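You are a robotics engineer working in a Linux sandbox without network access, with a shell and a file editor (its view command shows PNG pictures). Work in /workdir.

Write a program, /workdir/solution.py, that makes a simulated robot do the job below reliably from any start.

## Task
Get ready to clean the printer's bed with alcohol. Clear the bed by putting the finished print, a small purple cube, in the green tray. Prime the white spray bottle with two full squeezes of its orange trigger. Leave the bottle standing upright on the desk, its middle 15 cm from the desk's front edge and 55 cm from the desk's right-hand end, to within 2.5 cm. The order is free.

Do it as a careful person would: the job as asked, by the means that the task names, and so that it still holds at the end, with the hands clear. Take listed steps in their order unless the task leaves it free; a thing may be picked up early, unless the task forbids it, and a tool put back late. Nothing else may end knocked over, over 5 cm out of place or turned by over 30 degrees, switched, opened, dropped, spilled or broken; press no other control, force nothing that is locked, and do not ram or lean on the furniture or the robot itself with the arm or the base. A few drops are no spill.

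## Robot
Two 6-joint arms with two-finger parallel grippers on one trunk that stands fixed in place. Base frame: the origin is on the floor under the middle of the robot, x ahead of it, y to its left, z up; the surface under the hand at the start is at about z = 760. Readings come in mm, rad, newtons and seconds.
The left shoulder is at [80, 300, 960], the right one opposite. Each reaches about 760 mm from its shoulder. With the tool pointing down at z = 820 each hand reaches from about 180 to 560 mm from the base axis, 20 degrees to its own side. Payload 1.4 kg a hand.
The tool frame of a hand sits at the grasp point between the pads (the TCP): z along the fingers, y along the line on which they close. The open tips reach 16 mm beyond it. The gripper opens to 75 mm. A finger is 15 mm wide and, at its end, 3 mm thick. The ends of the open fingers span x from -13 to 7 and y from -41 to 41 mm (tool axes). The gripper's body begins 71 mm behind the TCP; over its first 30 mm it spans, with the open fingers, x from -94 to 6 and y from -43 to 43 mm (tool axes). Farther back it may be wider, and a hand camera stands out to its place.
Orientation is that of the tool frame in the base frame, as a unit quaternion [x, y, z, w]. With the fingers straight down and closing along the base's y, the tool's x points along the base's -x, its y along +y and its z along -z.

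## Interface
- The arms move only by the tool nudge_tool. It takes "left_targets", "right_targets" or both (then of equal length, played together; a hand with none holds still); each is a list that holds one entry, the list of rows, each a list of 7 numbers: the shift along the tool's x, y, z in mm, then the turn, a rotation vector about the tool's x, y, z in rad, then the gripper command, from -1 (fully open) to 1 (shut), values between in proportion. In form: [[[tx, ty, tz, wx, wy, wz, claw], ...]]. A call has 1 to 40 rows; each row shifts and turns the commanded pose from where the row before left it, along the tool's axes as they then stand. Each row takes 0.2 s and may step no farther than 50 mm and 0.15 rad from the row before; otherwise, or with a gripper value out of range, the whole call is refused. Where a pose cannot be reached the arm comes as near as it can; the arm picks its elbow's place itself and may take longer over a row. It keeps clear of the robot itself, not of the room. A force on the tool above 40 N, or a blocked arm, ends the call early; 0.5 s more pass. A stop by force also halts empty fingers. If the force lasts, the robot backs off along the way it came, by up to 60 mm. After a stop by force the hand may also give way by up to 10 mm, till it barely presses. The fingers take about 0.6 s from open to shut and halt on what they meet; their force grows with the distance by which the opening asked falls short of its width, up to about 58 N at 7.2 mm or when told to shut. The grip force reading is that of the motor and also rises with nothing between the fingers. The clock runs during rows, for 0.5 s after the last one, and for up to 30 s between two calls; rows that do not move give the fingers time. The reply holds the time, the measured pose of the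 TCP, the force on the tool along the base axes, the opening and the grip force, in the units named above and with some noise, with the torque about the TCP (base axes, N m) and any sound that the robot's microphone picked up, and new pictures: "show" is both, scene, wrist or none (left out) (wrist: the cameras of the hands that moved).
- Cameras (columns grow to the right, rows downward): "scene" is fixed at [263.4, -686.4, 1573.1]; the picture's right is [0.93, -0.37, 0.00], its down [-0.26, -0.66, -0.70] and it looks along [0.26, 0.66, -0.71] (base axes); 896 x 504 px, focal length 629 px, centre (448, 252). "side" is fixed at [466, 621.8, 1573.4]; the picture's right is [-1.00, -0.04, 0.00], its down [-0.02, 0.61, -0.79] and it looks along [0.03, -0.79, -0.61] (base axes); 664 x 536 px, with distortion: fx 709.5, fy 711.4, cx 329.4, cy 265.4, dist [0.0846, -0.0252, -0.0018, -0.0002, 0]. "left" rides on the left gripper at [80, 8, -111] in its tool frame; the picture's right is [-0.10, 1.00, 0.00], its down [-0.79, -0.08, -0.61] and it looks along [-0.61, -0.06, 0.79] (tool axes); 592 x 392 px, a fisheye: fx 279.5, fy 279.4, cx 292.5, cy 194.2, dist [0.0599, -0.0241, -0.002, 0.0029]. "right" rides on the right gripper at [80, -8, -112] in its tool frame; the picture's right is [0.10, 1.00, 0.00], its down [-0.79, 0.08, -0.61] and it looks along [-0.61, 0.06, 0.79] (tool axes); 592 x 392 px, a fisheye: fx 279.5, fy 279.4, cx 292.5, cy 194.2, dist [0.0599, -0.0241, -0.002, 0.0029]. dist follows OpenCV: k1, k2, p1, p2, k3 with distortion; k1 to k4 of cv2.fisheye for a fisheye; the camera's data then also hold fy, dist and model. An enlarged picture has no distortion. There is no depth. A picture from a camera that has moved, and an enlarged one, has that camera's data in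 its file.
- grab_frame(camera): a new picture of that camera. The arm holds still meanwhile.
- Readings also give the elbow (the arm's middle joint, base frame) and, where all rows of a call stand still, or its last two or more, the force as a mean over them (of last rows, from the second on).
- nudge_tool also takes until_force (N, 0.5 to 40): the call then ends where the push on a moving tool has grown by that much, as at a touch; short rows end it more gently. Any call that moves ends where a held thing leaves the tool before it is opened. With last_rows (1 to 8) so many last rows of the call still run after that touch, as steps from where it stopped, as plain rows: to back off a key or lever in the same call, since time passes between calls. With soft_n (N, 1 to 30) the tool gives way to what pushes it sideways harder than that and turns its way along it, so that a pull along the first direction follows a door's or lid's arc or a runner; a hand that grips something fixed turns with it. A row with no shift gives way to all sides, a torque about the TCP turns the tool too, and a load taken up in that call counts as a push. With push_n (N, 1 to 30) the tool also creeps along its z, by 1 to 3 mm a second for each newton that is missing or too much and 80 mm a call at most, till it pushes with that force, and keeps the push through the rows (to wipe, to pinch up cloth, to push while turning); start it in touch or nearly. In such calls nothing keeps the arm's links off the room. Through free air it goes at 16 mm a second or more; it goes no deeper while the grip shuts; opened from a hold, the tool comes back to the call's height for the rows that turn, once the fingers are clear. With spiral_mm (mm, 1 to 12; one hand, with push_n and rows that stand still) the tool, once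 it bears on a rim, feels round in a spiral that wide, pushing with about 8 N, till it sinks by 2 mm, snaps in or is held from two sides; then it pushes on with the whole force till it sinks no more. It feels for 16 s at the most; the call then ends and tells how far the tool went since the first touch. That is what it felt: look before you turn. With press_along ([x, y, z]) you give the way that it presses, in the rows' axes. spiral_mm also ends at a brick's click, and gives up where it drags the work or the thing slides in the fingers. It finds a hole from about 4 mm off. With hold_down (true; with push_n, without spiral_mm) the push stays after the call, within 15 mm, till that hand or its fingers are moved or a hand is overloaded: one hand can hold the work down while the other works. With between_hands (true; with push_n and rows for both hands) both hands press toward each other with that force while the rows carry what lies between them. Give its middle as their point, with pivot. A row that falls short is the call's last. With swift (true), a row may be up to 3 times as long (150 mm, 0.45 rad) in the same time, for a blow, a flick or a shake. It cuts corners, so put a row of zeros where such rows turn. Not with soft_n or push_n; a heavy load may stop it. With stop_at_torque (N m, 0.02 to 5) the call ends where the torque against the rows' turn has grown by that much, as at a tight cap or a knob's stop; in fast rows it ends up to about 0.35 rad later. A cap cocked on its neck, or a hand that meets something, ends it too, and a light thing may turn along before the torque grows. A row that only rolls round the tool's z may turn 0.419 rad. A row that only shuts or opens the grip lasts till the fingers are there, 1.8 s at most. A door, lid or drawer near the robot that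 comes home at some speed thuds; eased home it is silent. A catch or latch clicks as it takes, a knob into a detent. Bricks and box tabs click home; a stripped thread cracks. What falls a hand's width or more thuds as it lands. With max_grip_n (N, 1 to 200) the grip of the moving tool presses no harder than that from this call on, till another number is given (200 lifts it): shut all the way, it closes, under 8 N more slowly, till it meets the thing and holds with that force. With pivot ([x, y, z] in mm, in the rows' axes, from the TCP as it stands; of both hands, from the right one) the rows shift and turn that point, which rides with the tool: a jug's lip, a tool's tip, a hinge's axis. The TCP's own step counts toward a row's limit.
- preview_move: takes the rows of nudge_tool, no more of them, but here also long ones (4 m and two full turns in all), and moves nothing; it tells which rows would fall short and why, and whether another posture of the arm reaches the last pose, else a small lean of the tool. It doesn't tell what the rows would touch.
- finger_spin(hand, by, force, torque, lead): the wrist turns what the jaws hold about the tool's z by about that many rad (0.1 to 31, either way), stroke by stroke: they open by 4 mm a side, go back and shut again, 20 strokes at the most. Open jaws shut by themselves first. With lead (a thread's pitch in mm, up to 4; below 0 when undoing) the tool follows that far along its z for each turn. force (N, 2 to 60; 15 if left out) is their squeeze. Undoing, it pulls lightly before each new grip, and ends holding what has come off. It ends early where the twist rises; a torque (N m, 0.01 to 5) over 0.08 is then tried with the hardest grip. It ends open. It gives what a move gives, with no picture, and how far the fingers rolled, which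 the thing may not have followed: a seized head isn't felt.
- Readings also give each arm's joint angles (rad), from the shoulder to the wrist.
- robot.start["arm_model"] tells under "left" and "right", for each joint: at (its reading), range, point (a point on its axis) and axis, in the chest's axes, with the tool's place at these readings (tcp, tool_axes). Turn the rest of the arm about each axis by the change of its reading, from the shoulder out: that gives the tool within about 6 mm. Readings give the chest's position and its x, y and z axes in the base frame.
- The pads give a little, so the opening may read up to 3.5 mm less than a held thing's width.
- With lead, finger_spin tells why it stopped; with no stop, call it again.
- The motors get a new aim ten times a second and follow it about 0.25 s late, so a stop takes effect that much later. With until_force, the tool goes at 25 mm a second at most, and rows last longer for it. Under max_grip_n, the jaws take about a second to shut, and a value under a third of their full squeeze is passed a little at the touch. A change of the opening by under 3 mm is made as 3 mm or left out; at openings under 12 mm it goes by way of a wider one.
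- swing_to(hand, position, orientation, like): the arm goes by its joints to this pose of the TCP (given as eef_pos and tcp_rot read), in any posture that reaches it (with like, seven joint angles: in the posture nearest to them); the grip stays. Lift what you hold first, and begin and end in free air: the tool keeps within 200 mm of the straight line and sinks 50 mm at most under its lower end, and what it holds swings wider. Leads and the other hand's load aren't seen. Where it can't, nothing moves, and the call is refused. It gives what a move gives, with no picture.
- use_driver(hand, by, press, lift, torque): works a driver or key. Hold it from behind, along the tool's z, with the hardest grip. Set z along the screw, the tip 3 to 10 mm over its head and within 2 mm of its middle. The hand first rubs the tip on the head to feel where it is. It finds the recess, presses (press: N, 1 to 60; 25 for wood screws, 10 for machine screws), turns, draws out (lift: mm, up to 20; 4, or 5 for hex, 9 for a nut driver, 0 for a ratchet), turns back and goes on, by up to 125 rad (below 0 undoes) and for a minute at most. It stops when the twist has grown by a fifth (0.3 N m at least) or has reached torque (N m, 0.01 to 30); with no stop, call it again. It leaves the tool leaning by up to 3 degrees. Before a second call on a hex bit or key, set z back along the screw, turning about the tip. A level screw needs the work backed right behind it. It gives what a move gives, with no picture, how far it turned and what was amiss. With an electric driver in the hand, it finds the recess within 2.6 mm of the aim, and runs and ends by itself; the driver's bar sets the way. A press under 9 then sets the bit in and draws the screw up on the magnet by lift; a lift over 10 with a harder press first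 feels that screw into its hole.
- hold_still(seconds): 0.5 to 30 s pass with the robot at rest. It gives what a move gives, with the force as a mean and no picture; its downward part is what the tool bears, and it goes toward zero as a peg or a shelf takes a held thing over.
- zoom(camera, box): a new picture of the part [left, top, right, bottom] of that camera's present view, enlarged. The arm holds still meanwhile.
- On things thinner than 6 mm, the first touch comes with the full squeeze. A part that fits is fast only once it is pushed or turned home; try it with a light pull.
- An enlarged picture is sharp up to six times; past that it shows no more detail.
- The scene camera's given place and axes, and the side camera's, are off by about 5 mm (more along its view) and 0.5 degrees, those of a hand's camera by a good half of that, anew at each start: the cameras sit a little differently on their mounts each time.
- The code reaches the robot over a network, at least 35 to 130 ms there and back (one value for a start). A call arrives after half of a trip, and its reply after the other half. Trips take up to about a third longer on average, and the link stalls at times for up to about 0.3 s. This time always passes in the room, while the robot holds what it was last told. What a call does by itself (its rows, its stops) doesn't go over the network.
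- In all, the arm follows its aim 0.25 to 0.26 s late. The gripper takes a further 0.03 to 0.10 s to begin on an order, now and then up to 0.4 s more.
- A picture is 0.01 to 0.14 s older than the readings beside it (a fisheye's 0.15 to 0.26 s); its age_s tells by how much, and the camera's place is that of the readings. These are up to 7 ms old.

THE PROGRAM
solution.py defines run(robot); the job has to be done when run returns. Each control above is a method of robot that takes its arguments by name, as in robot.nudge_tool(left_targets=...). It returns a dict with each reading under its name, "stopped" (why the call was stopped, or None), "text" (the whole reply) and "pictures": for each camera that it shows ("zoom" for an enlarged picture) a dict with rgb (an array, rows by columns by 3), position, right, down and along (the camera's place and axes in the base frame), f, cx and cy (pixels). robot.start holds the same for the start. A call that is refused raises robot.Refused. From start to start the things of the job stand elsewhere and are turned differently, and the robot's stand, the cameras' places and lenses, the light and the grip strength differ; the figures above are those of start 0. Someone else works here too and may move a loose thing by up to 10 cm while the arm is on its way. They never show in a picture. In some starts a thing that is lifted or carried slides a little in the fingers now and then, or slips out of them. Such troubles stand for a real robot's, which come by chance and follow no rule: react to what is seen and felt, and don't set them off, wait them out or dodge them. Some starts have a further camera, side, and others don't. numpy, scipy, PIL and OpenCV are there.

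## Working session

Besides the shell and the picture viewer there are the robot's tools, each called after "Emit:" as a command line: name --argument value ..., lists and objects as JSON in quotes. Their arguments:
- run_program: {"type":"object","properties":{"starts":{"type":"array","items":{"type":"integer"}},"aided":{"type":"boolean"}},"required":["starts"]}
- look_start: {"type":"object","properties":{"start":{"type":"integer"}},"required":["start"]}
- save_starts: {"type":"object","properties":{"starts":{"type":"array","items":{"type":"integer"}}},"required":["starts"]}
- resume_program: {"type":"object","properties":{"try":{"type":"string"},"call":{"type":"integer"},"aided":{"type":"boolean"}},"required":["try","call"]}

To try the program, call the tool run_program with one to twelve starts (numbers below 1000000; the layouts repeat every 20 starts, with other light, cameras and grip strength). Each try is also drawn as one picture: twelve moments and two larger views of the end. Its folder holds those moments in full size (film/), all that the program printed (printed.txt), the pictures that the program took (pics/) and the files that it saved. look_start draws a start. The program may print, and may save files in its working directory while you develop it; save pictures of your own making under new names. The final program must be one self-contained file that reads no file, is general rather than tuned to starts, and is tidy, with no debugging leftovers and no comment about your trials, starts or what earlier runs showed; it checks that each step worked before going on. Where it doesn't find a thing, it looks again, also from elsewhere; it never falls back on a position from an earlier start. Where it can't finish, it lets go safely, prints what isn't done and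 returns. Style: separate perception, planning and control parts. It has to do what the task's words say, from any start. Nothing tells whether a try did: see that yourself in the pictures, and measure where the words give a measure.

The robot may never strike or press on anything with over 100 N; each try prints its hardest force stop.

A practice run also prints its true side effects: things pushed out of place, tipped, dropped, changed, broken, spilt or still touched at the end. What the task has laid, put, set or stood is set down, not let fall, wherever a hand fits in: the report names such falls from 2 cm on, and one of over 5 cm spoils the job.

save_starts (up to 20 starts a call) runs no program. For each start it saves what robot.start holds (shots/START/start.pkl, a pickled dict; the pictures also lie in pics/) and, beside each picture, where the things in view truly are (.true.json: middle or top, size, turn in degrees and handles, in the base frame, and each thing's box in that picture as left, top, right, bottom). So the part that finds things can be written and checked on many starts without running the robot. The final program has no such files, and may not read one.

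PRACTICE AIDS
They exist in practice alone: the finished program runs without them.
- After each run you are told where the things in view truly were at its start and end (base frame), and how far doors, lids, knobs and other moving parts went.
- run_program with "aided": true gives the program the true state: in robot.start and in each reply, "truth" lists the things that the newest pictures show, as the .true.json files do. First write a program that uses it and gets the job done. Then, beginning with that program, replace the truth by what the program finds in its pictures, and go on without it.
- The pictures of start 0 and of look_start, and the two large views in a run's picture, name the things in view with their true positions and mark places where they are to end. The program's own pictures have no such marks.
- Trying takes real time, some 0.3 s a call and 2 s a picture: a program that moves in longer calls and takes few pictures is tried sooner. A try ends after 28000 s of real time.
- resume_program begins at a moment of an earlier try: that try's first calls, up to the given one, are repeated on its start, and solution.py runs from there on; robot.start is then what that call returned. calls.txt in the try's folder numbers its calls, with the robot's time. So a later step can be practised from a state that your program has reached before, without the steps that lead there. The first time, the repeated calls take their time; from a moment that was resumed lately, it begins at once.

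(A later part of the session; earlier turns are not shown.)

Emit:
run_program --starts '[200,201,202,203,204,205,206,207,208,209]'

```text
start 200: the program ran to its end; ended at 201 s after 133 calls; force stops 0; side effects: none; picture: runs/032_start200/film.png
truly, at the start (base frame, mm): test cube middle [661.0, -180.0, 918.0], turned 6.0 degrees; finished parts tray middle [531.0, -306.0, 775.0], turned -169.0 degrees; alcohol spray trigger middle [682.0, 42.0, 940.0], turned to -0.0 degrees (shut 0.0, open 20.0); alcohol spray middle [682.0, 73.0, 872.0], turned 90.0 degrees; oak desk middle [796.0, 395.0, 380.0], turned -90.0 degrees; printed gear middle [484.0, -363.0, 767.0], turned -129.0 degrees; printed bracket middle [514.0, -261.0, 782.0], turned -157.0 degrees; test cube middle [562.0, -296.0, 774.0], turned -152.0 degrees; printed gear middle [569.0, -356.0, 767.0], turned -149.0 degrees; printed bracket middle [579.0, -245.0, 782.0], turned -169.0 degrees; test cube middle [598.0, -296.0, 774.0], turned -169.0 degrees; printed gear middle [612.0, -344.0, 767.0], turned -169.0 degrees; front right levelling wheel middle [680.0, -285.0, 875.0], turned to -0.0 degrees (shut -1080.0, open 1080.0); printed bracket middle [695.0, 290.0, 778.0], turned -66.0 degrees; front left levelling wheel middle [680.0, -113.0, 875.0], turned to -0.0 degrees (shut -1080.0, open 1080.0); test cube middle [710.0, 408.0, 770.0], turned -39.0 degrees
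truly, at the end (base frame, mm): test cube middle [467.0, -299.0, 774.0], turned 14.0 degrees; finished parts tray middle [531.0, -306.0, 775.0], turned -169.0 degrees; alcohol spray trigger middle [512.0, 12.0, 940.0], turned to -0.0 degrees (shut 0.0, open 20.0); alcohol spray middle [523.0, 41.0, 872.0], turned 69.0 degrees; oak desk middle [796.0, 395.0, 380.0], turned -90.0 degrees; printed bracket middle [514.0, -261.0, 782.0], turned -157.0 degrees; printed gear middle [484.0, -363.0, 767.0], turned -129.0 degrees; test cube middle [562.0, -296.0, 774.0], turned -152.0 degrees; printed bracket middle [579.0, -245.0, 782.0], turned -169.0 degrees; test cube middle [598.0, -296.0, 774.0], turned -169.0 degrees; front left levelling wheel middle [680.0, -113.0, 875.0], turned to -0.0 degrees (shut -1080.0, open 1080.0); printed gear middle [569.0, -356.0, 767.0], turned -149.0 degrees; front right levelling wheel middle [680.0, -285.0, 875.0], turned to -0.0 degrees (shut -1080.0, open 1080.0); printed gear middle [612.0, -344.0, 767.0], turned -169.0 degrees; build sheet middle [762.0, -199.0, 907.0], turned -90.0 degrees; print bed middle [765.0, -199.0, 896.0], slid to 110.0 (shut -50.0, open 110.0)
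truly, parts that move: alcohol spray trigger turns from 0 (shut) to 20 (open) degrees: -0 at the start, -0 to 20 on the way, -0 at the end; front right levelling wheel turns from -1080 (shut) to 1080 (open) degrees: -0 at the start, -0 to -0 on the way, -0 at the end; front left levelling wheel turns from -1080 (shut) to 1080 (open) degrees: -0 at the start, -0 to -0 on the way, -0 at the end; print bed slides from -50 (shut) to 110 (open) mm: 110 at the start, 110 to 110 on the way, 110 at the end; printer start button slides from 0 (shut) to 2 (open) mm: -0 at the start, -0 to -0 on the way, -0 at the end; menu knob turns from 0 (shut) to 280 (open) degrees: 0 at the start, 0 to 0 on the way, 0 at the end; rear left levelling wheel turns from -1080 (shut) to 1080 (open) degrees: -0 at the start, -0 to -0 on the way, -0 at the end; left hot end fan turns from 0 (shut) to 360 (open) degrees: 0 at the start, 0 to 0 on the way, 0 at the end
Setback: the left arm was stopped in row 2 (left hand): the held thing left the tool; the commanded pose is now the measured one.
The job is done.

start 201: the program ran to its end; ended at 212 s after 132 calls; force stops 0; side effects: none; picture: runs/032_start201/film.png
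truly, at the start (base frame, mm): test cube middle [691.0, -209.0, 918.0], turned -84.0 degrees; finished parts tray middle [616.0, -211.0, 775.0], turned -53.0 degrees; alcohol spray trigger middle [669.0, 2.0, 940.0], turned to -0.0 degrees (shut 0.0, open 20.0); alcohol spray middle [669.0, 33.0, 872.0], turned 90.0 degrees; oak desk middle [796.0, 345.0, 380.0], turned -90.0 degrees; printed bracket middle [540.0, -196.0, 782.0], turned -53.0 degrees; printed bracket middle [583.0, -246.0, 782.0], turned -41.0 degrees; test cube middle [594.0, -188.0, 774.0], turned -36.0 degrees; test cube middle [577.0, -155.0, 774.0], turned -53.0 degrees; front right levelling wheel middle [680.0, -335.0, 875.0], turned to -0.0 degrees (shut -1080.0, open 1080.0); printed gear middle [613.0, -121.0, 767.0], turned -53.0 degrees; printed gear middle [644.0, -155.0, 767.0], turned -33.0 degrees; front left levelling wheel middle [680.0, -163.0, 875.0], turned to -0.0 degrees (shut -1080.0, open 1080.0); printed gear middle [688.0, -228.0, 767.0], turned -13.0 degrees; printed bracket middle [695.0, 240.0, 778.0], turned -66.0 degrees; test cube middle [710.0, 358.0, 770.0], turned -39.0 degrees
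truly, at the end (base frame, mm): test cube middle [607.0, -297.0, 774.0], turned -66.0 degrees; finished parts tray middle [616.0, -211.0, 775.0], turned -53.0 degrees; alcohol spray trigger middle [526.0, -38.0, 940.0], turned to -0.0 degrees (shut 0.0, open 20.0); alcohol spray middle [528.0, -7.0, 872.0], turned 87.0 degrees; oak desk middle [796.0, 345.0, 380.0], turned -90.0 degrees; printed bracket middle [540.0, -195.0, 782.0], turned -53.0 degrees; printed bracket middle [583.0, -246.0, 782.0], turned -41.0 degrees; test cube middle [577.0, -155.0, 774.0], turned -53.0 degrees; test cube middle [593.0, -188.0, 774.0], turned -36.0 degrees; front left levelling wheel middle [680.0, -163.0, 875.0], turned to -0.0 degrees (shut -1080.0, open 1080.0); front right levelling wheel middle [680.0, -335.0, 875.0], turned to -0.0 degrees (shut -1080.0, open 1080.0); printed gear middle [613.0, -122.0, 767.0], turned -53.0 degrees; printed gear middle [644.0, -155.0, 767.0], turned -33.0 degrees; printed gear middle [688.0, -228.0, 767.0], turned -13.0 degrees; build sheet middle [762.0, -249.0, 907.0], turned -90.0 degrees; print bed middle [765.0, -249.0, 896.0], slid to 110.0 (shut -50.0, open 110.0)
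truly, parts that move: alcohol spray trigger turns from 0 (shut) to 20 (open) degrees: -0 at the start, -0 to 20 on the way, -0 at the end; front right levelling wheel turns from -1080 (shut) to 1080 (open) degrees: -0 at the start, -0 to -0 on the way, -0 at the end; front left levelling wheel turns from -1080 (shut) to 1080 (open) degrees: -0 at the start, -0 to -0 on the way, -0 at the end; print bed slides from -50 (shut) to 110 (open) mm: 110 at the start, 110 to 110 on the way, 110 at the end; printer start button slides from 0 (shut) to 2 (open) mm: -0 at the start, -0 to -0 on the way, -0 at the end; menu knob turns from 0 (shut) to 280 (open) degrees: 0 at the start, 0 to 0 on the way, 0 at the end; rear left levelling wheel turns from -1080 (shut) to 1080 (open) degrees: -0 at the start, -0 to -0 on the way, -0 at the end; rear right levelling wheel turns from -1080 (shut) to 1080 (open) degrees: -0 at the start, -0 to -0 on the way, -0 at the end
Setback: the cube has moved as the hand came near.
The job is done.

start 202: the program ran to its end; ended at 176 s after 120 calls; force stops 0; side effects: none; picture: runs/032_start202/film.png
truly, at the start (base frame, mm): test cube middle [665.0, -107.0, 918.0], turned 127.0 degrees; finished parts tray middle [543.0, -275.0, 775.0], turned 83.0 degrees; alcohol spray trigger middle [599.0, 227.0, 940.0], turned to -0.0 degrees (shut 0.0, open 20.0); alcohol spray middle [599.0, 258.0, 872.0], turned 90.0 degrees; oak desk middle [796.0, 395.0, 380.0], turned -90.0 degrees; printed gear middle [484.0, -296.0, 767.0], turned 103.0 degrees; printed gear middle [483.0, -341.0, 767.0], turned 83.0 degrees; test cube middle [532.0, -342.0, 774.0], turned 83.0 degrees; printed gear middle [503.0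, -213.0, 767.0], turned 123.0 degrees; test cube middle [543.0, -307.0, 774.0], turned 100.0 degrees; printed bracket middle [587.0, -339.0, 782.0], turned 83.0 degrees; printed bracket middle [591.0, -273.0, 782.0], turned 95.0 degrees; front right levelling wheel middle [680.0, -285.0, 875.0], turned to -0.0 degrees (shut -1080.0, open 1080.0); printed bracket middle [695.0, 290.0, 778.0], turned -66.0 degrees; front left levelling wheel middle [680.0, -113.0, 875.0], turned to -0.0 degrees (shut -1080.0, open 1080.0); test cube middle [710.0, 408.0, 770.0], turned -39.0 degrees
truly, at the end (base frame, mm): test cube middle [563.0, -218.0, 774.0], turned 93.0 degrees; finished parts tray middle [543.0, -275.0, 775.0], turned 83.0 degrees; alcohol spray trigger middle [529.0, 3.0, 940.0], turned to -0.0 degrees (shut 0.0, open 20.0); alcohol spray middle [530.0, 34.0, 872.0], turned 87.0 degrees; oak desk middle [796.0, 395.0, 380.0], turned -90.0 degrees; printed gear middle [503.0, -213.0, 767.0], turned 123.0 degrees; printed gear middle [484.0, -296.0, 767.0], turned 103.0 degrees; printed gear middle [483.0, -341.0, 767.0], turned 83.0 degrees; test cube middle [543.0, -307.0, 774.0], turned 100.0 degrees; test cube middle [532.0, -342.0, 774.0], turned 83.0 degrees; printed bracket middle [591.0, -273.0, 782.0], turned 95.0 degrees; front left levelling wheel middle [680.0, -113.0, 875.0], turned to -0.0 degrees (shut -1080.0, open 1080.0); front right levelling wheel middle [680.0, -285.0, 875.0], turned to -0.0 degrees (shut -1080.0, open 1080.0); printed bracket middle [587.0, -339.0, 782.0], turned 83.0 degrees; build sheet middle [762.0, -199.0, 907.0], turned -90.0 degrees; print bed middle [765.0, -199.0, 896.0], slid to 110.0 (shut -50.0, open 110.0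)
truly, parts that move: alcohol spray trigger turns from 0 (shut) to 20 (open) degrees: -0 at the start, -0 to 20 on the way, -0 at the end; front right levelling wheel turns from -1080 (shut) to 1080 (open) degrees: -0 at the start, -0 to -0 on the way, -0 at the end; front left levelling wheel turns from -1080 (shut) to 1080 (open) degrees: -0 at the start, -0 to -0 on the way, -0 at the end; print bed slides from -50 (shut) to 110 (open) mm: 110 at the start, 110 to 110 on the way, 110 at the end; printer start button slides from 0 (shut) to 2 (open) mm: -0 at the start, -0 to -0 on the way, -0 at the end; menu knob turns from 0 (shut) to 280 (open) degrees: 0 at the start, 0 to 0 on the way, 0 at the end; left hot end fan turns from 0 (shut) to 360 (open) degrees: 0 at the start, 0 to 0 on the way, 0 at the end; rear left levelling wheel turns from -1080 (shut) to 1080 (open) degrees: -0 at the start, -0 to -0 on the way, -0 at the end
The job is done.

start 203: the program ran to its end; ended at 180 s after 116 calls; force stops 0; side effects: none; picture: runs/032_start203/film.png
truly, at the start (base frame, mm): test cube middle [702.0, -68.0, 918.0], turned -91.0 degrees; finished parts tray middle [529.0, -220.0, 775.0], turned 31.0 degrees; alcohol spray trigger middle [436.0, 181.0, 940.0], turned to -0.0 degrees (shut 0.0, open 20.0); alcohol spray middle [436.0, 212.0, 872.0], turned 90.0 degrees; oak desk middle [796.0, 445.0, 380.0], turned -90.0 degrees; test cube middle [469.0, -252.0, 774.0], turned 31.0 degrees; printed bracket middle [506.0, -294.0, 782.0], turned 31.0 degrees; printed gear middle [440.0, -213.0, 767.0], turned 31.0 degrees; test cube middle [504.0, -240.0, 774.0], turned 48.0 degrees; printed gear middle [476.0, -186.0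, 767.0], turned 51.0 degrees; printed bracket middle [560.0, -256.0, 782.0], turned 43.0 degrees; printed gear middle [554.0, -150.0, 767.0], turned 71.0 degrees; front right levelling wheel middle [680.0, -235.0, 875.0], turned to -0.0 degrees (shut -1080.0, open 1080.0); front left levelling wheel middle [680.0, -63.0, 875.0], turned to -0.0 degrees (shut -1080.0, open 1080.0); build sheet middle [761.0, -149.0, 907.0], turned -90.0 degrees; print bed middle [765.0, -149.0, 896.0], slid to 110.0 (shut -50.0, open 110.0)
truly, at the end (base frame, mm): test cube middle [532.0, -203.0, 774.0], turned -35.0 degrees; finished parts tray middle [529.0, -220.0, 775.0], turned 31.0 degrees; alcohol spray trigger middle [519.0, 54.0, 940.0], turned to -0.0 degrees (shut 0.0, open 20.0); alcohol spray middle [523.0, 85.0, 872.0], turned 82.0 degrees; oak desk middle [796.0, 445.0, 380.0], turned -90.0 degrees; printed gear middle [440.0, -213.0, 767.0], turned 31.0 degrees; printed gear middle [476.0, -186.0, 767.0], turned 51.0 degrees; test cube middle [469.0, -252.0, 774.0], turned 31.0 degrees; test cube middle [504.0, -240.0, 774.0], turned 48.0 degrees; printed gear middle [554.0, -150.0, 767.0], turned 71.0 degrees; printed bracket middle [506.0, -294.0, 782.0], turned 31.0 degrees; printed bracket middle [560.0, -256.0, 782.0], turned 43.0 degrees; front left levelling wheel middle [680.0, -63.0, 875.0], turned to -0.0 degrees (shut -1080.0, open 1080.0); front right levelling wheel middle [680.0, -235.0, 875.0], turned to -0.0 degrees (shut -1080.0, open 1080.0); build sheet middle [762.0, -149.0, 907.0], turned -90.0 degrees; print bed middle [765.0, -149.0, 896.0], slid to 110.0 (shut -50.0, open 110.0)
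truly, parts that move: alcohol spray trigger turns from 0 (shut) to 20 (open) degrees: -0 at the start, -0 to 20 on the way, -0 at the end; front right levelling wheel turns from -1080 (shut) to 1080 (open) degrees: -0 at the start, -0 to -0 on the way, -0 at the end; front left levelling wheel turns from -1080 (shut) to 1080 (open) degrees: -0 at the start, -0 to -0 on the way, -0 at the end; print bed slides from -50 (shut) to 110 (open) mm: 110 at the start, 110 to 110 on the way, 110 at the end; printer start button slides from 0 (shut) to 2 (open) mm: -0 at the start, -0 to -0 on the way, -0 at the end; menu knob turns from 0 (shut) to 280 (open) degrees: 0 at the start, 0 to 0 on the way, 0 at the end; left hot end fan turns from 0 (shut) to 360 (open) degrees: 0 at the start, 0 to 0 on the way, 0 at the end; left print head slides from 0 (shut) to 290 (open) mm: -0 at the start, -0 to -0 on the way, -0 at the end
Setback: the cube has moved as the hand came near.
The job is done.

start 204: the program ran to its end; ended at 183 s after 113 calls; force stops 0; side effects: none; picture: runs/032_start204/film.png
truly, at the start (base frame, mm): test cube middle [725.0, -143.0, 918.0], turned -166.0 degrees; finished parts tray middle [542.0, -238.0, 775.0], turned 153.0 degrees; alcohol spray trigger middle [570.0, 175.0, 940.0], turned to -0.0 degrees (shut 0.0, open 20.0); alcohol spray middle [570.0, 206.0, 872.0], turned 90.0 degrees; oak desk middle [846.0, 395.0, 380.0], turned -90.0 degrees; printed gear middle [470.0, -255.0, 767.0], turned -167.0 degrees; printed gear middle [542.0, -301.0, 767.0], turned 173.0 degrees; test cube middle [572.0, -249.0, 774.0], turned 170.0 degrees; printed gear middle [584.0, -317.0, 767.0], turned 153.0 degrees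; printed bracket middle [556.0, -192.0, 782.0], turned 165.0 degrees; test cube middle [601.0, -271.0, 774.0], turned 153.0 degrees; printed bracket middle [617.0, -218.0, 782.0], turned 153.0 degrees; front right levelling wheel middle [730.0, -285.0, 875.0], turned to -0.0 degrees (shut -1080.0, open 1080.0); printed bracket middle [745.0, 290.0, 778.0], turned -66.0 degrees; front left levelling wheel middle [730.0, -113.0, 875.0], turned to -0.0 degrees (shut -1080.0, open 1080.0); test cube middle [760.0, 408.0, 770.0], turned -39.0 degrees
truly, at the end (base frame, mm): test cube middle [498.0, -192.0, 774.0], turned 156.0 degrees; finished parts tray middle [542.0, -238.0, 775.0], turned 153.0 degrees; alcohol spray trigger middle [571.0, -5.0, 940.0], turned to -0.0 degrees (shut 0.0, open 20.0); alcohol spray middle [574.0, 26.0, 872.0], turned 86.0 degrees; oak desk middle [846.0, 395.0, 380.0], turned -90.0 degrees; printed gear middle [470.0, -255.0, 767.0], turned -167.0 degrees; printed bracket middle [556.0, -192.0, 782.0], turned 165.0 degrees; test cube middle [572.0, -249.0, 774.0], turned 170.0 degrees; printed gear middle [542.0, -301.0, 767.0], turned 173.0 degrees; test cube middle [601.0, -271.0, 774.0], turned 153.0 degrees; printed bracket middle [617.0, -218.0, 782.0], turned 153.0 degrees; printed gear middle [584.0, -317.0, 767.0], turned 153.0 degrees; front left levelling wheel middle [730.0, -113.0, 875.0], turned to 0.0 degrees (shut -1080.0, open 1080.0); front right levelling wheel middle [730.0, -285.0, 875.0], turned to 0.0 degrees (shut -1080.0, open 1080.0); build sheet middle [811.0, -199.0, 907.0], turned -90.0 degrees; print bed middle [815.0, -199.0, 896.0], slid to 110.0 (shut -50.0, open 110.0)
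truly, parts that move: alcohol spray trigger turns from 0 (shut) to 20 (open) degrees: -0 at the start, -0 to 20 on the way, -0 at the end; front right levelling wheel turns from -1080 (shut) to 1080 (open) degrees: -0 at the start, -0 to -0 on the way, 0 at the end; front left levelling wheel turns from -1080 (shut) to 1080 (open) degrees: -0 at the start, -0 to -0 on the way, 0 at the end; print bed slides from -50 (shut) to 110 (open) mm: 110 at the start, 110 to 110 on the way, 110 at the end; printer start button slides from 0 (shut) to 2 (open) mm: -0 at the start, -0 to -0 on the way, -0 at the end; menu knob turns from 0 (shut) to 280 (open) degrees: 0 at the start, 0 to 0 on the way, 0 at the end; rear left levelling wheel turns from -1080 (shut) to 1080 (open) degrees: -0 at the start, -0 to -0 on the way, 0 at the end; light bar switch turns from -13 (shut) to 13 (open) degrees: 13 at the start, 13 to 13 on the way, 13 at the end
The job is done.

start 205: the program ran to its end; ended at 177 s after 106 calls; force stops 0; side effects: none; picture: runs/032_start205/film.png
truly, at the start (base frame, mm): test cube middle [693.0, -172.0, 918.0], turned 63.0 degrees; finished parts tray middle [527.0, -271.0, 775.0], turned 21.0 degrees; alcohol spray trigger middle [467.0, 129.0, 940.0], turned to -0.0 degrees (shut 0.0, open 20.0); alcohol spray middle [467.0, 160.0, 872.0], turned 90.0 degrees; oak desk middle [796.0, 395.0, 380.0], turned -90.0 degrees; test cube middle [462.0, -292.0, 774.0], turned 21.0 degrees; printed gear middle [440.0, -248.0, 767.0], turned 21.0 degrees; printed bracket middle [491.0, -339.0, 782.0], turned 21.0 degrees; test cube middle [498.0, -286.0, 774.0], turned 38.0 degrees; printed gear middle [481.0, -228.0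, 767.0], turned 41.0 degrees; printed bracket middle [551.0, -312.0, 782.0], turned 33.0 degrees; printed gear middle [564.0, -207.0, 767.0], turned 61.0 degrees; front right levelling wheel middle [680.0, -285.0, 875.0], turned to -0.0 degrees (shut -1080.0, open 1080.0); printed bracket middle [695.0, 290.0, 778.0], turned -66.0 degrees; front left levelling wheel middle [680.0, -113.0, 875.0], turned to -0.0 degrees (shut -1080.0, open 1080.0); test cube middle [710.0, 408.0, 770.0], turned -39.0 degrees
truly, at the end (base frame, mm): test cube middle [536.0, -257.0, 774.0], turned 124.0 degrees; finished parts tray middle [527.0, -271.0, 775.0], turned 21.0 degrees; alcohol spray trigger middle [526.0, 7.0, 940.0], turned to -0.0 degrees (shut 0.0, open 20.0); alcohol spray middle [529.0, 38.0, 872.0], turned 85.0 degrees; oak desk middle [796.0, 395.0, 380.0], turned -90.0 degrees; printed gear middle [440.0, -248.0, 767.0], turned 21.0 degrees; printed gear middle [481.0, -228.0, 767.0], turned 41.0 degrees; test cube middle [462.0, -292.0, 774.0], turned 21.0 degrees; test cube middle [498.0, -286.0, 774.0], turned 38.0 degrees; printed bracket middle [491.0, -339.0, 782.0], turned 21.0 degrees; printed gear middle [564.0, -207.0, 767.0], turned 61.0 degrees; printed bracket middle [551.0, -312.0, 782.0], turned 33.0 degrees; front left levelling wheel middle [680.0, -113.0, 875.0], turned to 0.0 degrees (shut -1080.0, open 1080.0); front right levelling wheel middle [680.0, -285.0, 875.0], turned to 0.0 degrees (shut -1080.0, open 1080.0); build sheet middle [762.0, -199.0, 907.0], turned -90.0 degrees; print bed middle [765.0, -199.0, 896.0], slid to 110.0 (shut -50.0, open 110.0)
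truly, parts that move: alcohol spray trigger turns from 0 (shut) to 20 (open) degrees: -0 at the start, -0 to 20 on the way, -0 at the end; front right levelling wheel turns from -1080 (shut) to 1080 (open) degrees: -0 at the start, -0 to -0 on the way, 0 at the end; front left levelling wheel turns from -1080 (shut) to 1080 (open) degrees: -0 at the start, -0 to -0 on the way, 0 at the end; print bed slides from -50 (shut) to 110 (open) mm: 110 at the start, 110 to 110 on the way, 110 at the end; right hot end fan turns from 0 (shut) to 360 (open) degrees: -0 at the start, -0 to -0 on the way, -0 at the end; left hot end fan turns from 0 (shut) to 360 (open) degrees: 0 at the start, 0 to 0 on the way, 0 at the end; rear right levelling wheel turns from -1080 (shut) to 1080 (open) degrees: -0 at the start, -0 to -0 on the way, 0 at the end; left print head slides from 0 (shut) to 290 (open) mm: -0 at the start, -0 to -0 on the way, -0 at the end
The job is done.

start 206: the program ran to its end; ended at 182 s after 119 calls; force stops 0; side effects: none; picture: runs/032_start206/film.png
truly, at the start (base frame, mm): test cube middle [677.0, -93.0, 918.0], turned -130.0 degrees; finished parts tray middle [539.0, -300.0, 775.0], turned -136.0 degrees; alcohol spray trigger middle [512.0, 201.0, 940.0], turned to -0.0 degrees (shut 0.0, open 20.0); alcohol spray middle [512.0, 232.0, 872.0], turned 90.0 degrees; oak desk middle [796.0, 395.0, 380.0], turned -90.0 degrees; printed bracket middle [500.0, -272.0, 782.0], turned -124.0 degrees; printed gear middle [531.0, -373.0, 767.0], turned -96.0 degrees; test cube middle [559.0, -275.0, 774.0], turned -119.0 degrees; printed bracket middle [545.0, -223.0, 782.0], turned -136.0 degrees; test cube middle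 [590.0, -255.0, 774.0], turned -136.0 degrees; printed gear middle [598.0, -321.0, 767.0], turned -116.0 degrees; printed gear middle [628.0, -286.0, 767.0], turned -136.0 degrees; front right levelling wheel middle [680.0, -285.0, 875.0], turned to -0.0 degrees (shut -1080.0, open 1080.0); printed bracket middle [695.0, 290.0, 778.0], turned -66.0 degrees; front left levelling wheel middle [680.0, -113.0, 875.0], turned to -0.0 degrees (shut -1080.0, open 1080.0); test cube middle [710.0, 408.0, 770.0], turned -39.0 degrees
truly, at the end (base frame, mm): test cube middle [480.0, -327.0, 774.0], turned -135.0 degrees; finished parts tray middle [539.0, -300.0, 775.0], turned -136.0 degrees; alcohol spray trigger middle [529.0, 12.0, 940.0], turned to -0.0 degrees (shut 0.0, open 20.0); alcohol spray middle [531.0, 43.0, 872.0], turned 87.0 degrees; oak desk middle [796.0, 395.0, 380.0], turned -90.0 degrees; printed bracket middle [500.0, -272.0, 782.0], turned -124.0 degrees; printed bracket middle [545.0, -223.0, 782.0], turned -136.0 degrees; test cube middle [559.0, -275.0, 774.0], turned -119.0 degrees; test cube middle [590.0, -255.0, 774.0], turned -136.0 degrees; printed gear middle [531.0, -373.0, 767.0], turned -96.0 degrees; front left levelling wheel middle [680.0, -113.0, 875.0], turned to -0.0 degrees (shut -1080.0, open 1080.0); front right levelling wheel middle [680.0, -285.0, 875.0], turned to -0.0 degrees (shut -1080.0, open 1080.0); printed gear middle [598.0, -321.0, 767.0], turned -116.0 degrees; printed gear middle [628.0, -286.0, 767.0], turned -136.0 degrees; build sheet middle [761.0, -199.0, 907.0], turned -90.0 degrees; print bed middle [765.0, -199.0, 896.0], slid to 110.0 (shut -50.0, open 110.0)
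truly, parts that move: alcohol spray trigger turns from 0 (shut) to 20 (open) degrees: -0 at the start, -0 to 20 on the way, -0 at the end; front right levelling wheel turns from -1080 (shut) to 1080 (open) degrees: -0 at the start, -0 to -0 on the way, -0 at the end; front left levelling wheel turns from -1080 (shut) to 1080 (open) degrees: -0 at the start, -0 to -0 on the way, -0 at the end; print bed slides from -50 (shut) to 110 (open) mm: 110 at the start, 110 to 110 on the way, 110 at the end; menu knob turns from 0 (shut) to 280 (open) degrees: 0 at the start, 0 to 0 on the way, 0 at the end; left hot end fan turns from 0 (shut) to 360 (open) degrees: 0 at the start, 0 to 0 on the way, 0 at the end; rear left levelling wheel turns from -1080 (shut) to 1080 (open) degrees: 0 at the start, 0 to 0 on the way, -0 at the end; light bar switch turns from -13 (shut) to 13 (open) degrees: 13 at the start, 13 to 13 on the way, 13 at the end
Setback: the cube has moved as the hand came near.
The job is done.

start 207: the program ran to its end; ended at 168 s after 103 calls; force stops 0; side effects: none; picture: runs/032_start207/film.png
truly, at the start (base frame, mm): test cube middle [621.0, -213.0, 918.0], turned 126.0 degrees; finished parts tray middle [520.0, -205.0, 775.0], turned -22.0 degrees; alcohol spray trigger middle [486.0, 56.0, 940.0], turned to -0.0 degrees (shut 0.0, open 20.0); alcohol spray middle [486.0, 87.0, 872.0], turned 90.0 degrees; oak desk middle [746.0, 345.0, 380.0], turned -90.0 degrees; printed bracket middle [447.0, -230.0, 782.0], turned -22.0 degrees; printed bracket middle [510.0, -252.0, 782.0], turned -10.0 degrees; test cube middle [458.0, -177.0, 774.0], turned -22.0 degrees; test cube middle [489.0, -197.0, 774.0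], turned -5.0 degrees; printed gear middle [472.0, -129.0, 767.0], turned -22.0 degrees; printed gear middle [515.0, -143.0, 767.0], turned -2.0 degrees; printed gear middle [590.0, -183.0, 767.0], turned 18.0 degrees; printed bracket middle [645.0, 240.0, 778.0], turned -66.0 degrees; test cube middle [660.0, 358.0, 770.0], turned -39.0 degrees; dryer start key middle [652.0, 457.0, 793.0], slid to -0.0 (shut 0.0, open 2.0); build sheet middle [711.0, -249.0, 907.0], turned -90.0 degrees
truly, at the end (base frame, mm): test cube middle [541.0, -193.0, 774.0], turned 87.0 degrees; finished parts tray middle [520.0, -205.0, 775.0], turned -22.0 degrees; alcohol spray trigger middle [469.0, -40.0, 940.0], turned to -0.0 degrees (shut 0.0, open 20.0); alcohol spray middle [474.0, -9.0, 872.0], turned 80.0 degrees; oak desk middle [746.0, 345.0, 380.0], turned -90.0 degrees; printed bracket middle [447.0, -230.0, 782.0], turned -22.0 degrees; test cube middle [458.0, -177.0, 774.0], turned -22.0 degrees; test cube middle [489.0, -197.0, 774.0], turned -5.0 degrees; printed bracket middle [510.0, -252.0, 782.0], turned -10.0 degrees; printed gear middle [472.0, -129.0, 767.0], turned -22.0 degrees; printed gear middle [515.0, -143.0, 767.0], turned -2.0 degrees; front left levelling wheel middle [630.0, -163.0, 875.0], turned to -0.0 degrees (shut -1080.0, open 1080.0); front right levelling wheel middle [630.0, -335.0, 875.0], turned to -0.0 degrees (shut -1080.0, open 1080.0); printed gear middle [590.0, -183.0, 767.0], turned 18.0 degrees; printed bracket middle [645.0, 240.0, 778.0], turned -66.0 degrees; build sheet middle [712.0, -249.0, 907.0], turned -90.0 degrees
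truly, parts that move: alcohol spray trigger turns from 0 (shut) to 20 (open) degrees: -0 at the start, -0 to 20 on the way, -0 at the end; dryer start key slides from 0 (shut) to 2 (open) mm: -0 at the start, -0 to -0 on the way, -0 at the end; print bed slides from -50 (shut) to 110 (open) mm: 110 at the start, 110 to 110 on the way, 110 at the end; printer start button slides from 0 (shut) to 2 (open) mm: -0 at the start, -0 to -0 on the way, -0 at the end; menu knob turns from 0 (shut) to 280 (open) degrees: 0 at the start, 0 to 0 on the way, 0 at the end; front right levelling wheel turns from -1080 (shut) to 1080 (open) degrees: -0 at the start, -0 to -0 on the way, -0 at the end; front left levelling wheel turns from -1080 (shut) to 1080 (open) degrees: -0 at the start, -0 to -0 on the way, -0 at the end; rear left levelling wheel turns from -1080 (shut) to 1080 (open) degrees: -0 at the start, -0 to -0 on the way, -0 at the end
The job is done.

start 208: the program ran to its end; ended at 177 s after 114 calls; force stops 0; side effects: none; picture: runs/032_start208/film.png
truly, at the start (base frame, mm): test cube middle [690.0, -104.0, 918.0], turned -154.0 degrees; finished parts tray middle [472.0, -137.0, 775.0], turned -2.0 degrees; alcohol spray trigger middle [616.0, 25.0, 940.0], turned to -0.0 degrees (shut 0.0, open 20.0); alcohol spray middle [616.0, 56.0, 872.0], turned 90.0 degrees; oak desk middle [796.0, 395.0, 380.0], turned -90.0 degrees; printed bracket middle [412.0, -186.0, 782.0], turned -2.0 degrees; printed bracket middle [478.0, -184.0, 782.0], turned 10.0 degrees; test cube middle [440.0, -140.0, 774.0], turned 15.0 degrees; test cube middle [404.0, -132.0, 774.0], turned -2.0 degrees; printed gear middle [401.0, -82.0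, 767.0], turned -2.0 degrees; printed gear middle [446.0, -80.0, 767.0], turned 18.0 degrees; printed gear middle [531.0, -92.0, 767.0], turned 38.0 degrees; front right levelling wheel middle [680.0, -285.0, 875.0], turned to -0.0 degrees (shut -1080.0, open 1080.0); printed bracket middle [695.0, 290.0, 778.0], turned -66.0 degrees; front left levelling wheel middle [680.0, -113.0, 875.0], turned to -0.0 degrees (shut -1080.0, open 1080.0); test cube middle [710.0, 408.0, 770.0], turned -39.0 degrees
truly, at the end (base frame, mm): test cube middle [533.0, -165.0, 774.0], turned -155.0 degrees; finished parts tray middle [472.0, -137.0, 775.0], turned -2.0 degrees; alcohol spray trigger middle [523.0, 7.0, 940.0], turned to -0.0 degrees (shut 0.0, open 20.0); alcohol spray middle [525.0, 37.0, 872.0], turned 86.0 degrees; oak desk middle [796.0, 395.0, 380.0], turned -90.0 degrees; printed bracket middle [412.0, -186.0, 782.0], turned -2.0 degrees; test cube middle [404.0, -132.0, 774.0], turned -2.0 degrees; test cube middle [440.0, -140.0, 774.0], turned 15.0 degrees; printed bracket middle [478.0, -184.0, 782.0], turned 10.0 degrees; printed gear middle [401.0, -82.0, 767.0], turned -2.0 degrees; printed gear middle [446.0, -80.0, 767.0], turned 18.0 degrees; printed gear middle [531.0, -92.0, 767.0], turned 38.0 degrees; front left levelling wheel middle [680.0, -113.0, 875.0], turned to -0.0 degrees (shut -1080.0, open 1080.0); front right levelling wheel middle [680.0, -285.0, 875.0], turned to -0.0 degrees (shut -1080.0, open 1080.0); build sheet middle [761.0, -199.0, 907.0], turned -90.0 degrees; print bed middle [765.0, -199.0, 896.0], slid to 110.0 (shut -50.0, open 110.0)
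truly, parts that move: alcohol spray trigger turns from 0 (shut) to 20 (open) degrees: -0 at the start, -0 to 20 on the way, -0 at the end; front right levelling wheel turns from -1080 (shut) to 1080 (open) degrees: -0 at the start, -0 to -0 on the way, -0 at the end; front left levelling wheel turns from -1080 (shut) to 1080 (open) degrees: -0 at the start, -0 to -0 on the way, -0 at the end; print bed slides from -50 (shut) to 110 (open) mm: 110 at the start, 110 to 110 on the way, 110 at the end; printer start button slides from 0 (shut) to 2 (open) mm: -0 at the start, -0 to -0 on the way, -0 at the end; menu knob turns from 0 (shut) to 280 (open) degrees: 0 at the start, 0 to 0 on the way, 0 at the end; left hot end fan turns from 0 (shut) to 360 (open) degrees: 0 at the start, 0 to 0 on the way, 0 at the end; light bar switch turns from -13 (shut) to 13 (open) degrees: 13 at the start, 13 to 13 on the way, 13 at the end
The job is done.

start 209: the program ran to its end; ended at 175 s after 110 calls; force stops 0; side effects: none; picture: runs/032_start209/film.png
truly, at the start (base frame, mm): test cube middle [711.0, -234.0, 918.0], turned -145.0 degrees; finished parts tray middle [546.0, -322.0, 775.0], turned 41.0 degrees; alcohol spray trigger middle [626.0, 106.0, 940.0], turned to -0.0 degrees (shut 0.0, open 20.0); alcohol spray middle [626.0, 137.0, 872.0], turned 90.0 degrees; oak desk middle [846.0, 345.0, 380.0], turned -90.0 degrees; printed gear middle [457.0, -330.0, 767.0], turned 41.0 degrees; printed gear middle [488.0, -298.0, 767.0], turned 61.0 degrees; test cube middle [492.0, -364.0, 774.0], turned 41.0 degrees; test cube middle [524.0, -346.0, 774.0], turned 58.0 degrees; printed bracket middle [535.0, -398.0, 782.0], turned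 41.0 degrees; printed gear middle [559.0, -249.0, 767.0], turned 81.0 degrees; printed bracket middle [583.0, -352.0, 782.0], turned 53.0 degrees; front right levelling wheel middle [730.0, -335.0, 875.0], turned to -0.0 degrees (shut -1080.0, open 1080.0); front left levelling wheel middle [730.0, -163.0, 875.0], turned to -0.0 degrees (shut -1080.0, open 1080.0); printed bracket middle [745.0, 240.0, 778.0], turned -66.0 degrees; test cube middle [760.0, 358.0, 770.0], turned -39.0 degrees
truly, at the end (base frame, mm): test cube middle [595.0, -288.0, 774.0], turned 133.0 degrees; finished parts tray middle [546.0, -322.0, 775.0], turned 41.0 degrees; alcohol spray trigger middle [584.0, -38.0, 940.0], turned to -0.0 degrees (shut 0.0, open 20.0); alcohol spray middle [585.0, -8.0, 872.0], turned 88.0 degrees; oak desk middle [846.0, 345.0, 380.0], turned -90.0 degrees; printed gear middle [457.0, -330.0, 767.0], turned 41.0 degrees; printed gear middle [488.0, -298.0, 767.0], turned 61.0 degrees; test cube middle [492.0, -364.0, 774.0], turned 41.0 degrees; test cube middle [524.0, -346.0, 774.0], turned 58.0 degrees; printed gear middle [559.0, -249.0, 767.0], turned 81.0 degrees; printed bracket middle [535.0, -398.0, 782.0], turned 41.0 degrees; printed bracket middle [583.0, -352.0, 782.0], turned 53.0 degrees; front left levelling wheel middle [730.0, -163.0, 875.0], turned to -0.0 degrees (shut -1080.0, open 1080.0); front right levelling wheel middle [730.0, -335.0, 875.0], turned to -0.0 degrees (shut -1080.0, open 1080.0); build sheet middle [811.0, -249.0, 907.0], turned -90.0 degrees; print bed middle [815.0, -249.0, 896.0], slid to 110.0 (shut -50.0, open 110.0)
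truly, parts that move: alcohol spray trigger turns from 0 (shut) to 20 (open) degrees: -0 at the start, -0 to 20 on the way, -0 at the end; front right levelling wheel turns from -1080 (shut) to 1080 (open) degrees: -0 at the start, -0 to -0 on the way, -0 at the end; front left levelling wheel turns from -1080 (shut) to 1080 (open) degrees: -0 at the start, -0 to -0 on the way, -0 at the end; print bed slides from -50 (shut) to 110 (open) mm: 110 at the start, 110 to 110 on the way, 110 at the end; printer start button slides from 0 (shut) to 2 (open) mm: -0 at the start, -0 to -0 on the way, -0 at the end; menu knob turns from 0 (shut) to 280 (open) degrees: 0 at the start, 0 to 0 on the way, 0 at the end; rear left levelling wheel turns from -1080 (shut) to 1080 (open) degrees: -0 at the start, -0 to -0 on the way, -0 at the end; light bar switch turns from -13 (shut) to 13 (open) degrees: 13 at the start, 13 to 13 on the way, 13 at the end
The job is done.
```

```bash
cd /workdir && ls runs/032_start200 runs/032_start200/film | head -40; cat runs/032_start200/printed.txt; cut -c1-230 runs/032_start200/calls.txt | sed -n 55,133p
```

```text
runs/032_start200:
calls.txt
film
film.png
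pics
printed.txt
solution.py

runs/032_start200/film:
00_0s.png
01_22s.png
02_28s.png
03_52s.png
04_65s.png
05_84s.png
06_96s.png
07_115s.png
08_128s.png
09_156s.png
10_174s.png
11_201s.png
Setback: the left arm was stopped in row 2 (left hand): the held thing left the tool; the commanded pose is now the measured one.
The job is done.
55 89.9 s nudge_tool
56 90.7 s nudge_tool
57 91.9 s nudge_tool
58 92.9 s nudge_tool
59 94.2 s swing_to
60 94.9 s nudge_tool
61 95.7 s swing_to
62 97.3 s nudge_tool
63 99.2 s nudge_tool
64 100.0 s nudge_tool
65 101.0 s nudge_tool
66 104.0 s nudge_tool
67 104.8 s nudge_tool
68 108.7 s nudge_tool
69 109.4 s nudge_tool
70 111.9 s nudge_tool
71 112.7 s nudge_tool
72 114.0 s nudge_tool
73 114.8 s nudge_tool
74 116.4 s nudge_tool
75 117.2 s nudge_tool
76 118.7 s nudge_tool
77 119.7 s nudge_tool
78 121.0 s swing_to
79 122.0 s nudge_tool
80 123.3 s nudge_tool
81 124.9 s nudge_tool
82 126.0 s nudge_tool
83 126.8 s nudge_tool
84 128.2 s nudge_tool
85 129.5 s nudge_tool
86 131.5 s nudge_tool
87 137.2 s nudge_tool
88 138.6 s nudge_tool
89 139.4 s nudge_tool
90 144.0 s nudge_tool
91 147.6 s nudge_tool
92 148.4 s nudge_tool
93 151.9 s nudge_tool
94 152.7 s nudge_tool
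95 154.0 s nudge_tool
96 154.8 s nudge_tool
97 156.1 s nudge_tool
98 156.9 s nudge_tool
99 158.6 s nudge_tool
100 160.3 s nudge_tool
101 161.1 s swing_to
102 161.9 s swing_to
103 162.7 s swing_to
104 163.4 s swing_to
105 164.2 s swing_to
106 165.0 s swing_to
107 165.8 s swing_to
108 166.6 s swing_to
109 167.4 s swing_to
110 168.2 s swing_to
111 169.0 s swing_to
112 169.8 s swing_to
113 170.6 s swing_to
114 171.4 s swing_to
115 172.2 s swing_to
116 173.0 s swing_to
117 173.8 s swing_to
118 174.6 s swing_to
119 175.4 s swing_to
120 176.2 s swing_to
121 177.0 s swing_to
122 177.7 s swing_to
123 178.5 s swing_to
124 181.1 s nudge_tool
125 183.1 s nudge_tool
126 187.8 s nudge_tool
127 188.7 s nudge_tool
128 189.5 s nudge_tool
129 194.4 s nudge_tool
130 196.8 s nudge_tool
131 197.6 s nudge_tool
132 198.1 s zoom
133 200.6 s nudge_tool
```

View /workdir/runs/032_start200/film.png

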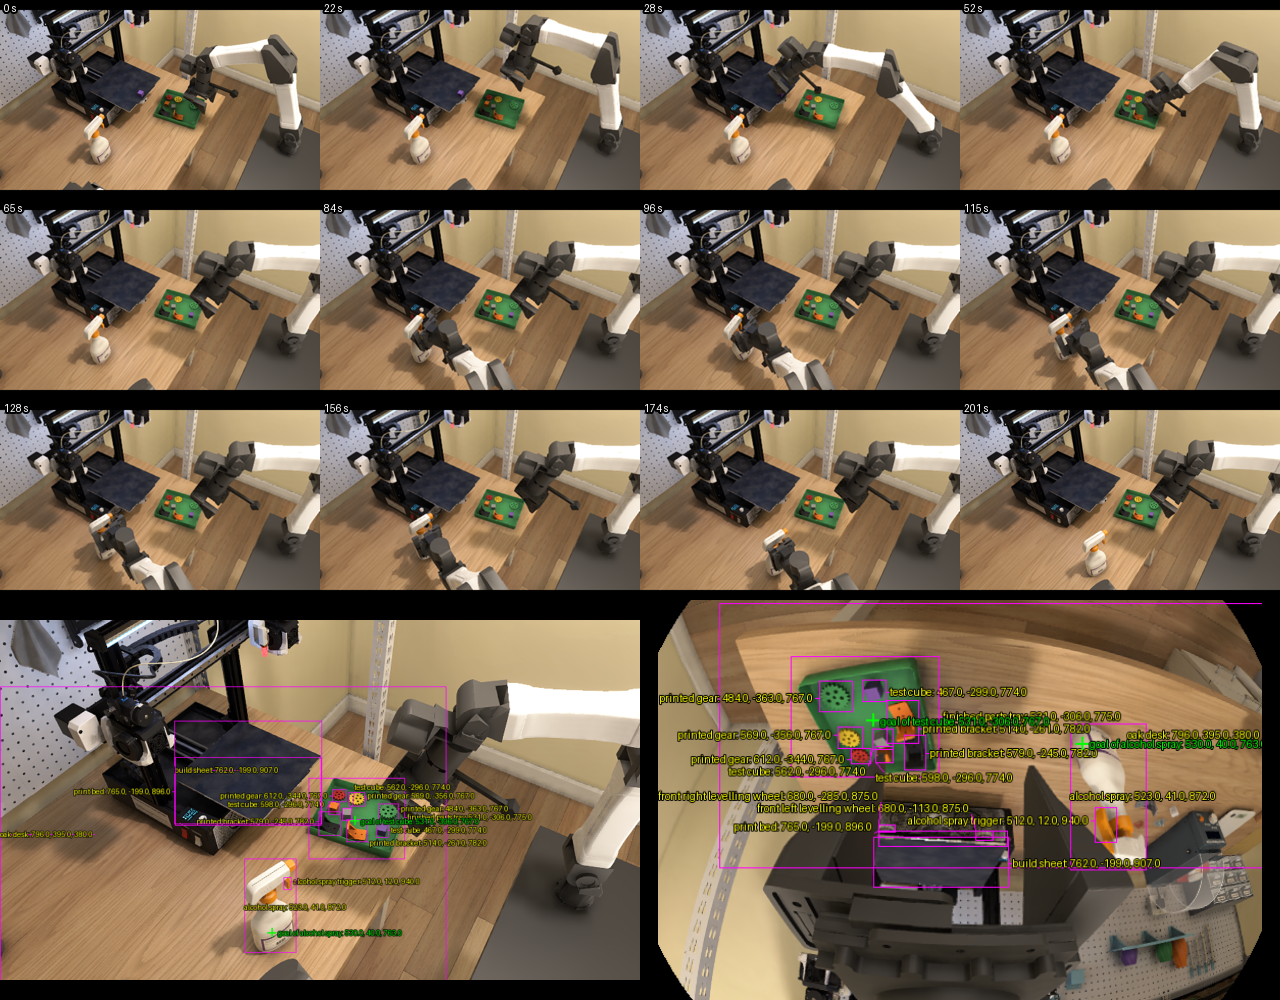

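```bash
cd /workdir && cp solution.py final_032.py && md5sum solution.py && sed -n 40,58p runs/032_start200/calls.txt | tr '\n' ';'; ls runs/032_start200/pics | grep png | tr '\n' ' '; cat wrap.py | head -110
```

```text
dc7aba9ebe1ca16e7b7d64bb252822f8  solution.py
40 69.8 s nudge_tool;41 74.1 s nudge_tool;42 74.8 s nudge_tool;43 76.2 s nudge_tool;44 77.0 s nudge_tool;45 78.4 s nudge_tool;46 79.1 s nudge_tool;47 80.7 s nudge_tool;48 81.4 s nudge_tool;49 82.8 s nudge_tool;50 84.4 s nudge_tool;51 85.3 s nudge_tool;52 86.7 s nudge_tool;53 87.8 s nudge_tool;54 88.6 s nudge_tool;55 89.9 s nudge_tool;56 90.7 s nudge_tool;57 91.9 s nudge_tool;58 92.9 s nudge_tool;000_left.png 000_right.png 000_scene.png 000_side.png 005_right.png 009_right.png 010_zoom.png 011_right.png 013_scene.png 015_right.png 016_zoom.png 019_right.png 020_zoom.png 022_right.png 023_zoom.png 031_right.png 033_right.png 042_right.png 043_zoom.png 049_left.png 052_left.png 054_left.png 056_left.png 059_left.png 066_left.png 082_left.png 085_left.png 087_left.png 089_left.png 092_left.png 101_left.png 109_right.png 113_left.png 115_left.png 117_left.png 120_left.png 153_right.png 157_right.png 158_zoom.png 
# ---------------- DEV WRAPPER ----------------
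import pickle, traceback, functools, time as _time
_run = run
_LOG = open('dbg.txt', 'w', buffering=1); _K = {}; _REC = []; _N = [0]
def _p(*a): print(*a, file=_LOG)
def _r(v, n=0): return '(' + ' '.join('%.*f' % (n, x) for x in np.ravel(v)) + ')'
def _truth(r):
    for t in r.get('truth') or []:
        n = t['name']
        if n == 'test cube':
            if any(u['name'] == n and u['centre'][2] > 850 for u in r['truth']) and t['centre'][2] < 850 or t['centre'][1] > 300: continue
            if t['centre'][2] < 850:
                if 'tray' not in _K: continue
                o = (np.array(t['centre']) - _K['tray']['centre']) @ turn(_K['tray']['yaw'] * DEG * UP)
                if min(np.hypot(o[0] + 32.3, o[1] + 3.9), np.hypot(o[0] + 67.7, o[1] - 3)) < 6: continue
            n = 'cube'
        n = {'finished parts tray': 'tray', 'alcohol spray': 'bottle', 'oak desk': 'desk', 'alcohol spray trigger': 'trig'}.get(n, n)
        if n in ('cube', 'tray', 'bottle') and n in _K and (np.abs(np.array(_K[n]['centre']) - t['centre']).max() > 0.5 or t['tilt'] != _K[n]['tilt']): _p('      T', n, t['centre'], t['yaw'], 'tilt', t['tilt'])
        if n == 'trig' and n in _K and t['now'] != _K[n]['now']: _p('      T trig', t['now'])
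        _K[n] = t
def _tt(what):
    t = _K.get(what if what != 'bed' else 'desk')
    if not t: return None
    c = np.array(t['centre']); a = t['yaw'] * DEG
    return {'cube': (c - [0, 0, 10], a), 'tray': (c - [0, 0, 15], a), 'desk': (c + [-416, -905, 380.], 0), 'bed': (c + [-35, -594, 528.], 0),
            'bottle': (c + [9.5 * np.cos(a), 9.5 * np.sin(a), -112], a - np.pi)}[what]
def _ts(t):
    if t is None: return 'None'
    what = {id(CUBE): 'cube', id(TRAY): 'tray', id(DESK): 'desk', id(BED): 'bed'}.get(id(t.shape), 'bottle'); T = _tt(what)
    s = f'{what}{_r(t.place)} y{t.yaw / DEG:.0f} m{t.match:.2f}'
    return s + (f' err{_r(t.place - T[0])} y{wrap(t.yaw - T[1], {"cube": np.pi / 2, "tray": np.pi}.get(what, 2 * np.pi)) / DEG:.0f}' if T else '')
class _Rob:
    def __init__(s, robot): s._r = robot; s.start = robot.start; s.Refused = robot.Refused; _truth(robot.start)
    def __getattr__(s, name):
        def call(**k):
            r = getattr(s._r, name)(**k); _N[0] += 1
            if name == 'nudge_tool':
                h = 'left' if 'left_targets' in k else 'right'; rows = np.array(k[h + '_targets'][0]); R = Rotation.from_quat(r[h + '_tcp_rot']).as_matrix()
                opt = {a: b for a, b in k.items() if 'targets' not in a and a != 'press_along'}
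                if not k.get('show') or r['stopped']: _p(f"  {_N[0]} {r['t']} {h[0]} n{len(rows)} d{_r(R @ rows[:, :3].sum(0))} -> {_r(r[h + '_eef_pos'], 1)} y{np.degrees(np.arctan2(R[0, 1] * -1, R[1, 1])):.0f} p{np.degrees(np.arcsin(-R[2, 2])):.0f} F{_r(r[h + '_wrist_force'])} w{r[h + '_gripper_width']} g{r[h + '_gripper_force']}", opt or '', r['stopped'] or '', *[l for l in r['text'].split('\n') if 'out of reach' in l or 'heard' in l])
            if name == 'swing_to': h = k['hand']; _p(f"  {_N[0]} {r['t']} swing", _r(k['position']), '->', _r(r[h + '_eef_pos'], 1), f"F{_r(r[h + '_wrist_force'])} w{r[h + '_gripper_width']} g{r[h + '_gripper_force']}", r['stopped'] or '', r.get('heard') or '')
            _truth(r); _REC.append({**r, 'call': _N[0], 'name': name, 'known': dict(_K)})
            return r
        return call
def _spy(name, fmt):
    f = globals()[name]
    def g(*a, **k):
        t0 = _time.process_time(); r = f(*a, **k); _p('   ', f'[{_N[0]}]', name, fmt(a, r), '%.1fs' % (_time.process_time() - t0)); return r
    globals()[name] = g
def _es(v):
    rd = v.reading if isinstance(v, Arm) else v.carrier.reading
    return f'E{_r(turn_vector(v.pose.axes @ rd.axes.T) / DEG, 1)}{_r(v.pose.place - rd.place)}'
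for _n in 'find_cube', 'find_tray', 'find_bottle', 'find_desk': _spy(_n, lambda a, r: _ts(r) + ' ' + _es(a[0]))
for _n in 'plan_cube_grasp', 'plan_cube_drop', 'plan_neck_grasp': _spy(_n, lambda a, r: f'{_r(r.in_thing)} y{wrap(r.yaw) / DEG:.0f} p{r.pitch / DEG:.0f}')
_spy('plan_path', lambda a, r: ' '.join(_r(p.place) for p in r) + ' c%.0f m%.0f' % (min(a[0].clearance(between(x, y, np.linspace(0, 1, 20)), a[1].opening).min() for x, y in zip([a[1].pose] + r, r)), min(a[1].margin(between(x, y, np.linspace(0, 1, 20))).min() for x, y in zip([a[1].pose] + r, r))))
_spy('shows_cube_in', lambda a, r: str(r))
_spy('find_mount', lambda a, r: 'None' if r is None else _r(r, 1))
_sa = Job.see_again
def _sa2(s, arm, *a, **k):
    r = _sa(s, arm, *a, **k); _p('   ', f'[{_N[0]}] again', _ts(r), _es(arm), 'axis' + _r(arm.pose.to_own(r.to_world([0, 0, 173])), 1) if r.shape is BOTTLE else ''); return r
Job.see_again = _sa2
_mg = Job.magnify
def _mg2(s, arm, *a, **k):
    r = _mg(s, arm, *a, **k); _p('   ', f'[{_N[0]}] zoom', _ts(r[1]), _es(arm)); return r
Job.magnify = _mg2
_fit = fit
def fit(view, things, reach):
    r = _fit(view, things, reach)
    if len(things) > 1:
        _p('   ', f'[{_N[0]}] fit', ' | '.join(map(_ts, r)), _es(view))
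    return r
_sv = survey
def survey(view, last):
    r = _sv(view, last)
    if 'bottle' in r: _p(f'    [{_N[0]}] survey', _ts(r['bottle']), 'GOAL miss seen', _r(r['desk'].to_own(r['bottle'].to_world(BOTTLE_MIDDLE))[:2] - [150, 550], 1), 'true', _r((_tt('bottle')[0] + 7 * turn(_tt('bottle')[1] * UP)[:, 0] - _tt('desk')[0])[:2] - [150, 550], 1) if 'bottle' in _K and 'desk' in _K else '')
    return r
for _n, _f in list(vars(Job).items()):
    if callable(_f) and _n not in ('__init__', 'travel', 'see', 'fixed_views', 'rest_pose', 'attempt', 'holds_cube', 'see_again', 'round_neck', 'rest', 'free_hand', 'inspect', 'magnify'):
        def _w(f=_f, n=_n):
            def g(*a, **k):
                if not n.startswith('_'): _p('==', n)
                try: return f(*a, **k)
                except Setback as e: _p('!! SETBACK', n, e); raise
            return g
        setattr(Job, _n, _w())
_move = Arm._follow; _JL = []
def _mv(s, pts, *a):
    l0 = s.lead.copy(); _move(s, pts, *a); _p('        miss', _r(s.pose.place - pts[-1].place, 1), 'sag', _r(1000 * s.sag), f'L{s.load:.1f}' if s.load else '')
    _JL.append((s.side, l0, s.lead.copy(), s.sag, s.reach.angles(s.reading), s.reach.angles(pts[-1]) - s.offsets, s.claw))
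Arm._follow = _mv
_hop = Arm.hop
def _hp(s, pose, *a):
    _hop(s, pose, *a); _p('        miss', _r(s.pose.place - pose.place, 1), 'sag', _r(1000 * s.sag), f'L{s.load:.1f}')
Arm.hop = _hp
def run(robot):
    pickle.dump(dict(robot.start), open('start.pkl', 'wb'))
    try: _run(_Rob(robot))
    except Exception: _p(traceback.format_exc()); raise
    finally:
        for r in _REC:
            for p in (r.get('pictures') or {}).values(): p['rgb'] = cv2.imencode('.png', p['rgb'])[1]
        pickle.dump(_JL, open('jl.pkl', 'wb')); pickle.dump(_REC, open('rec.pkl', 'wb'))
```

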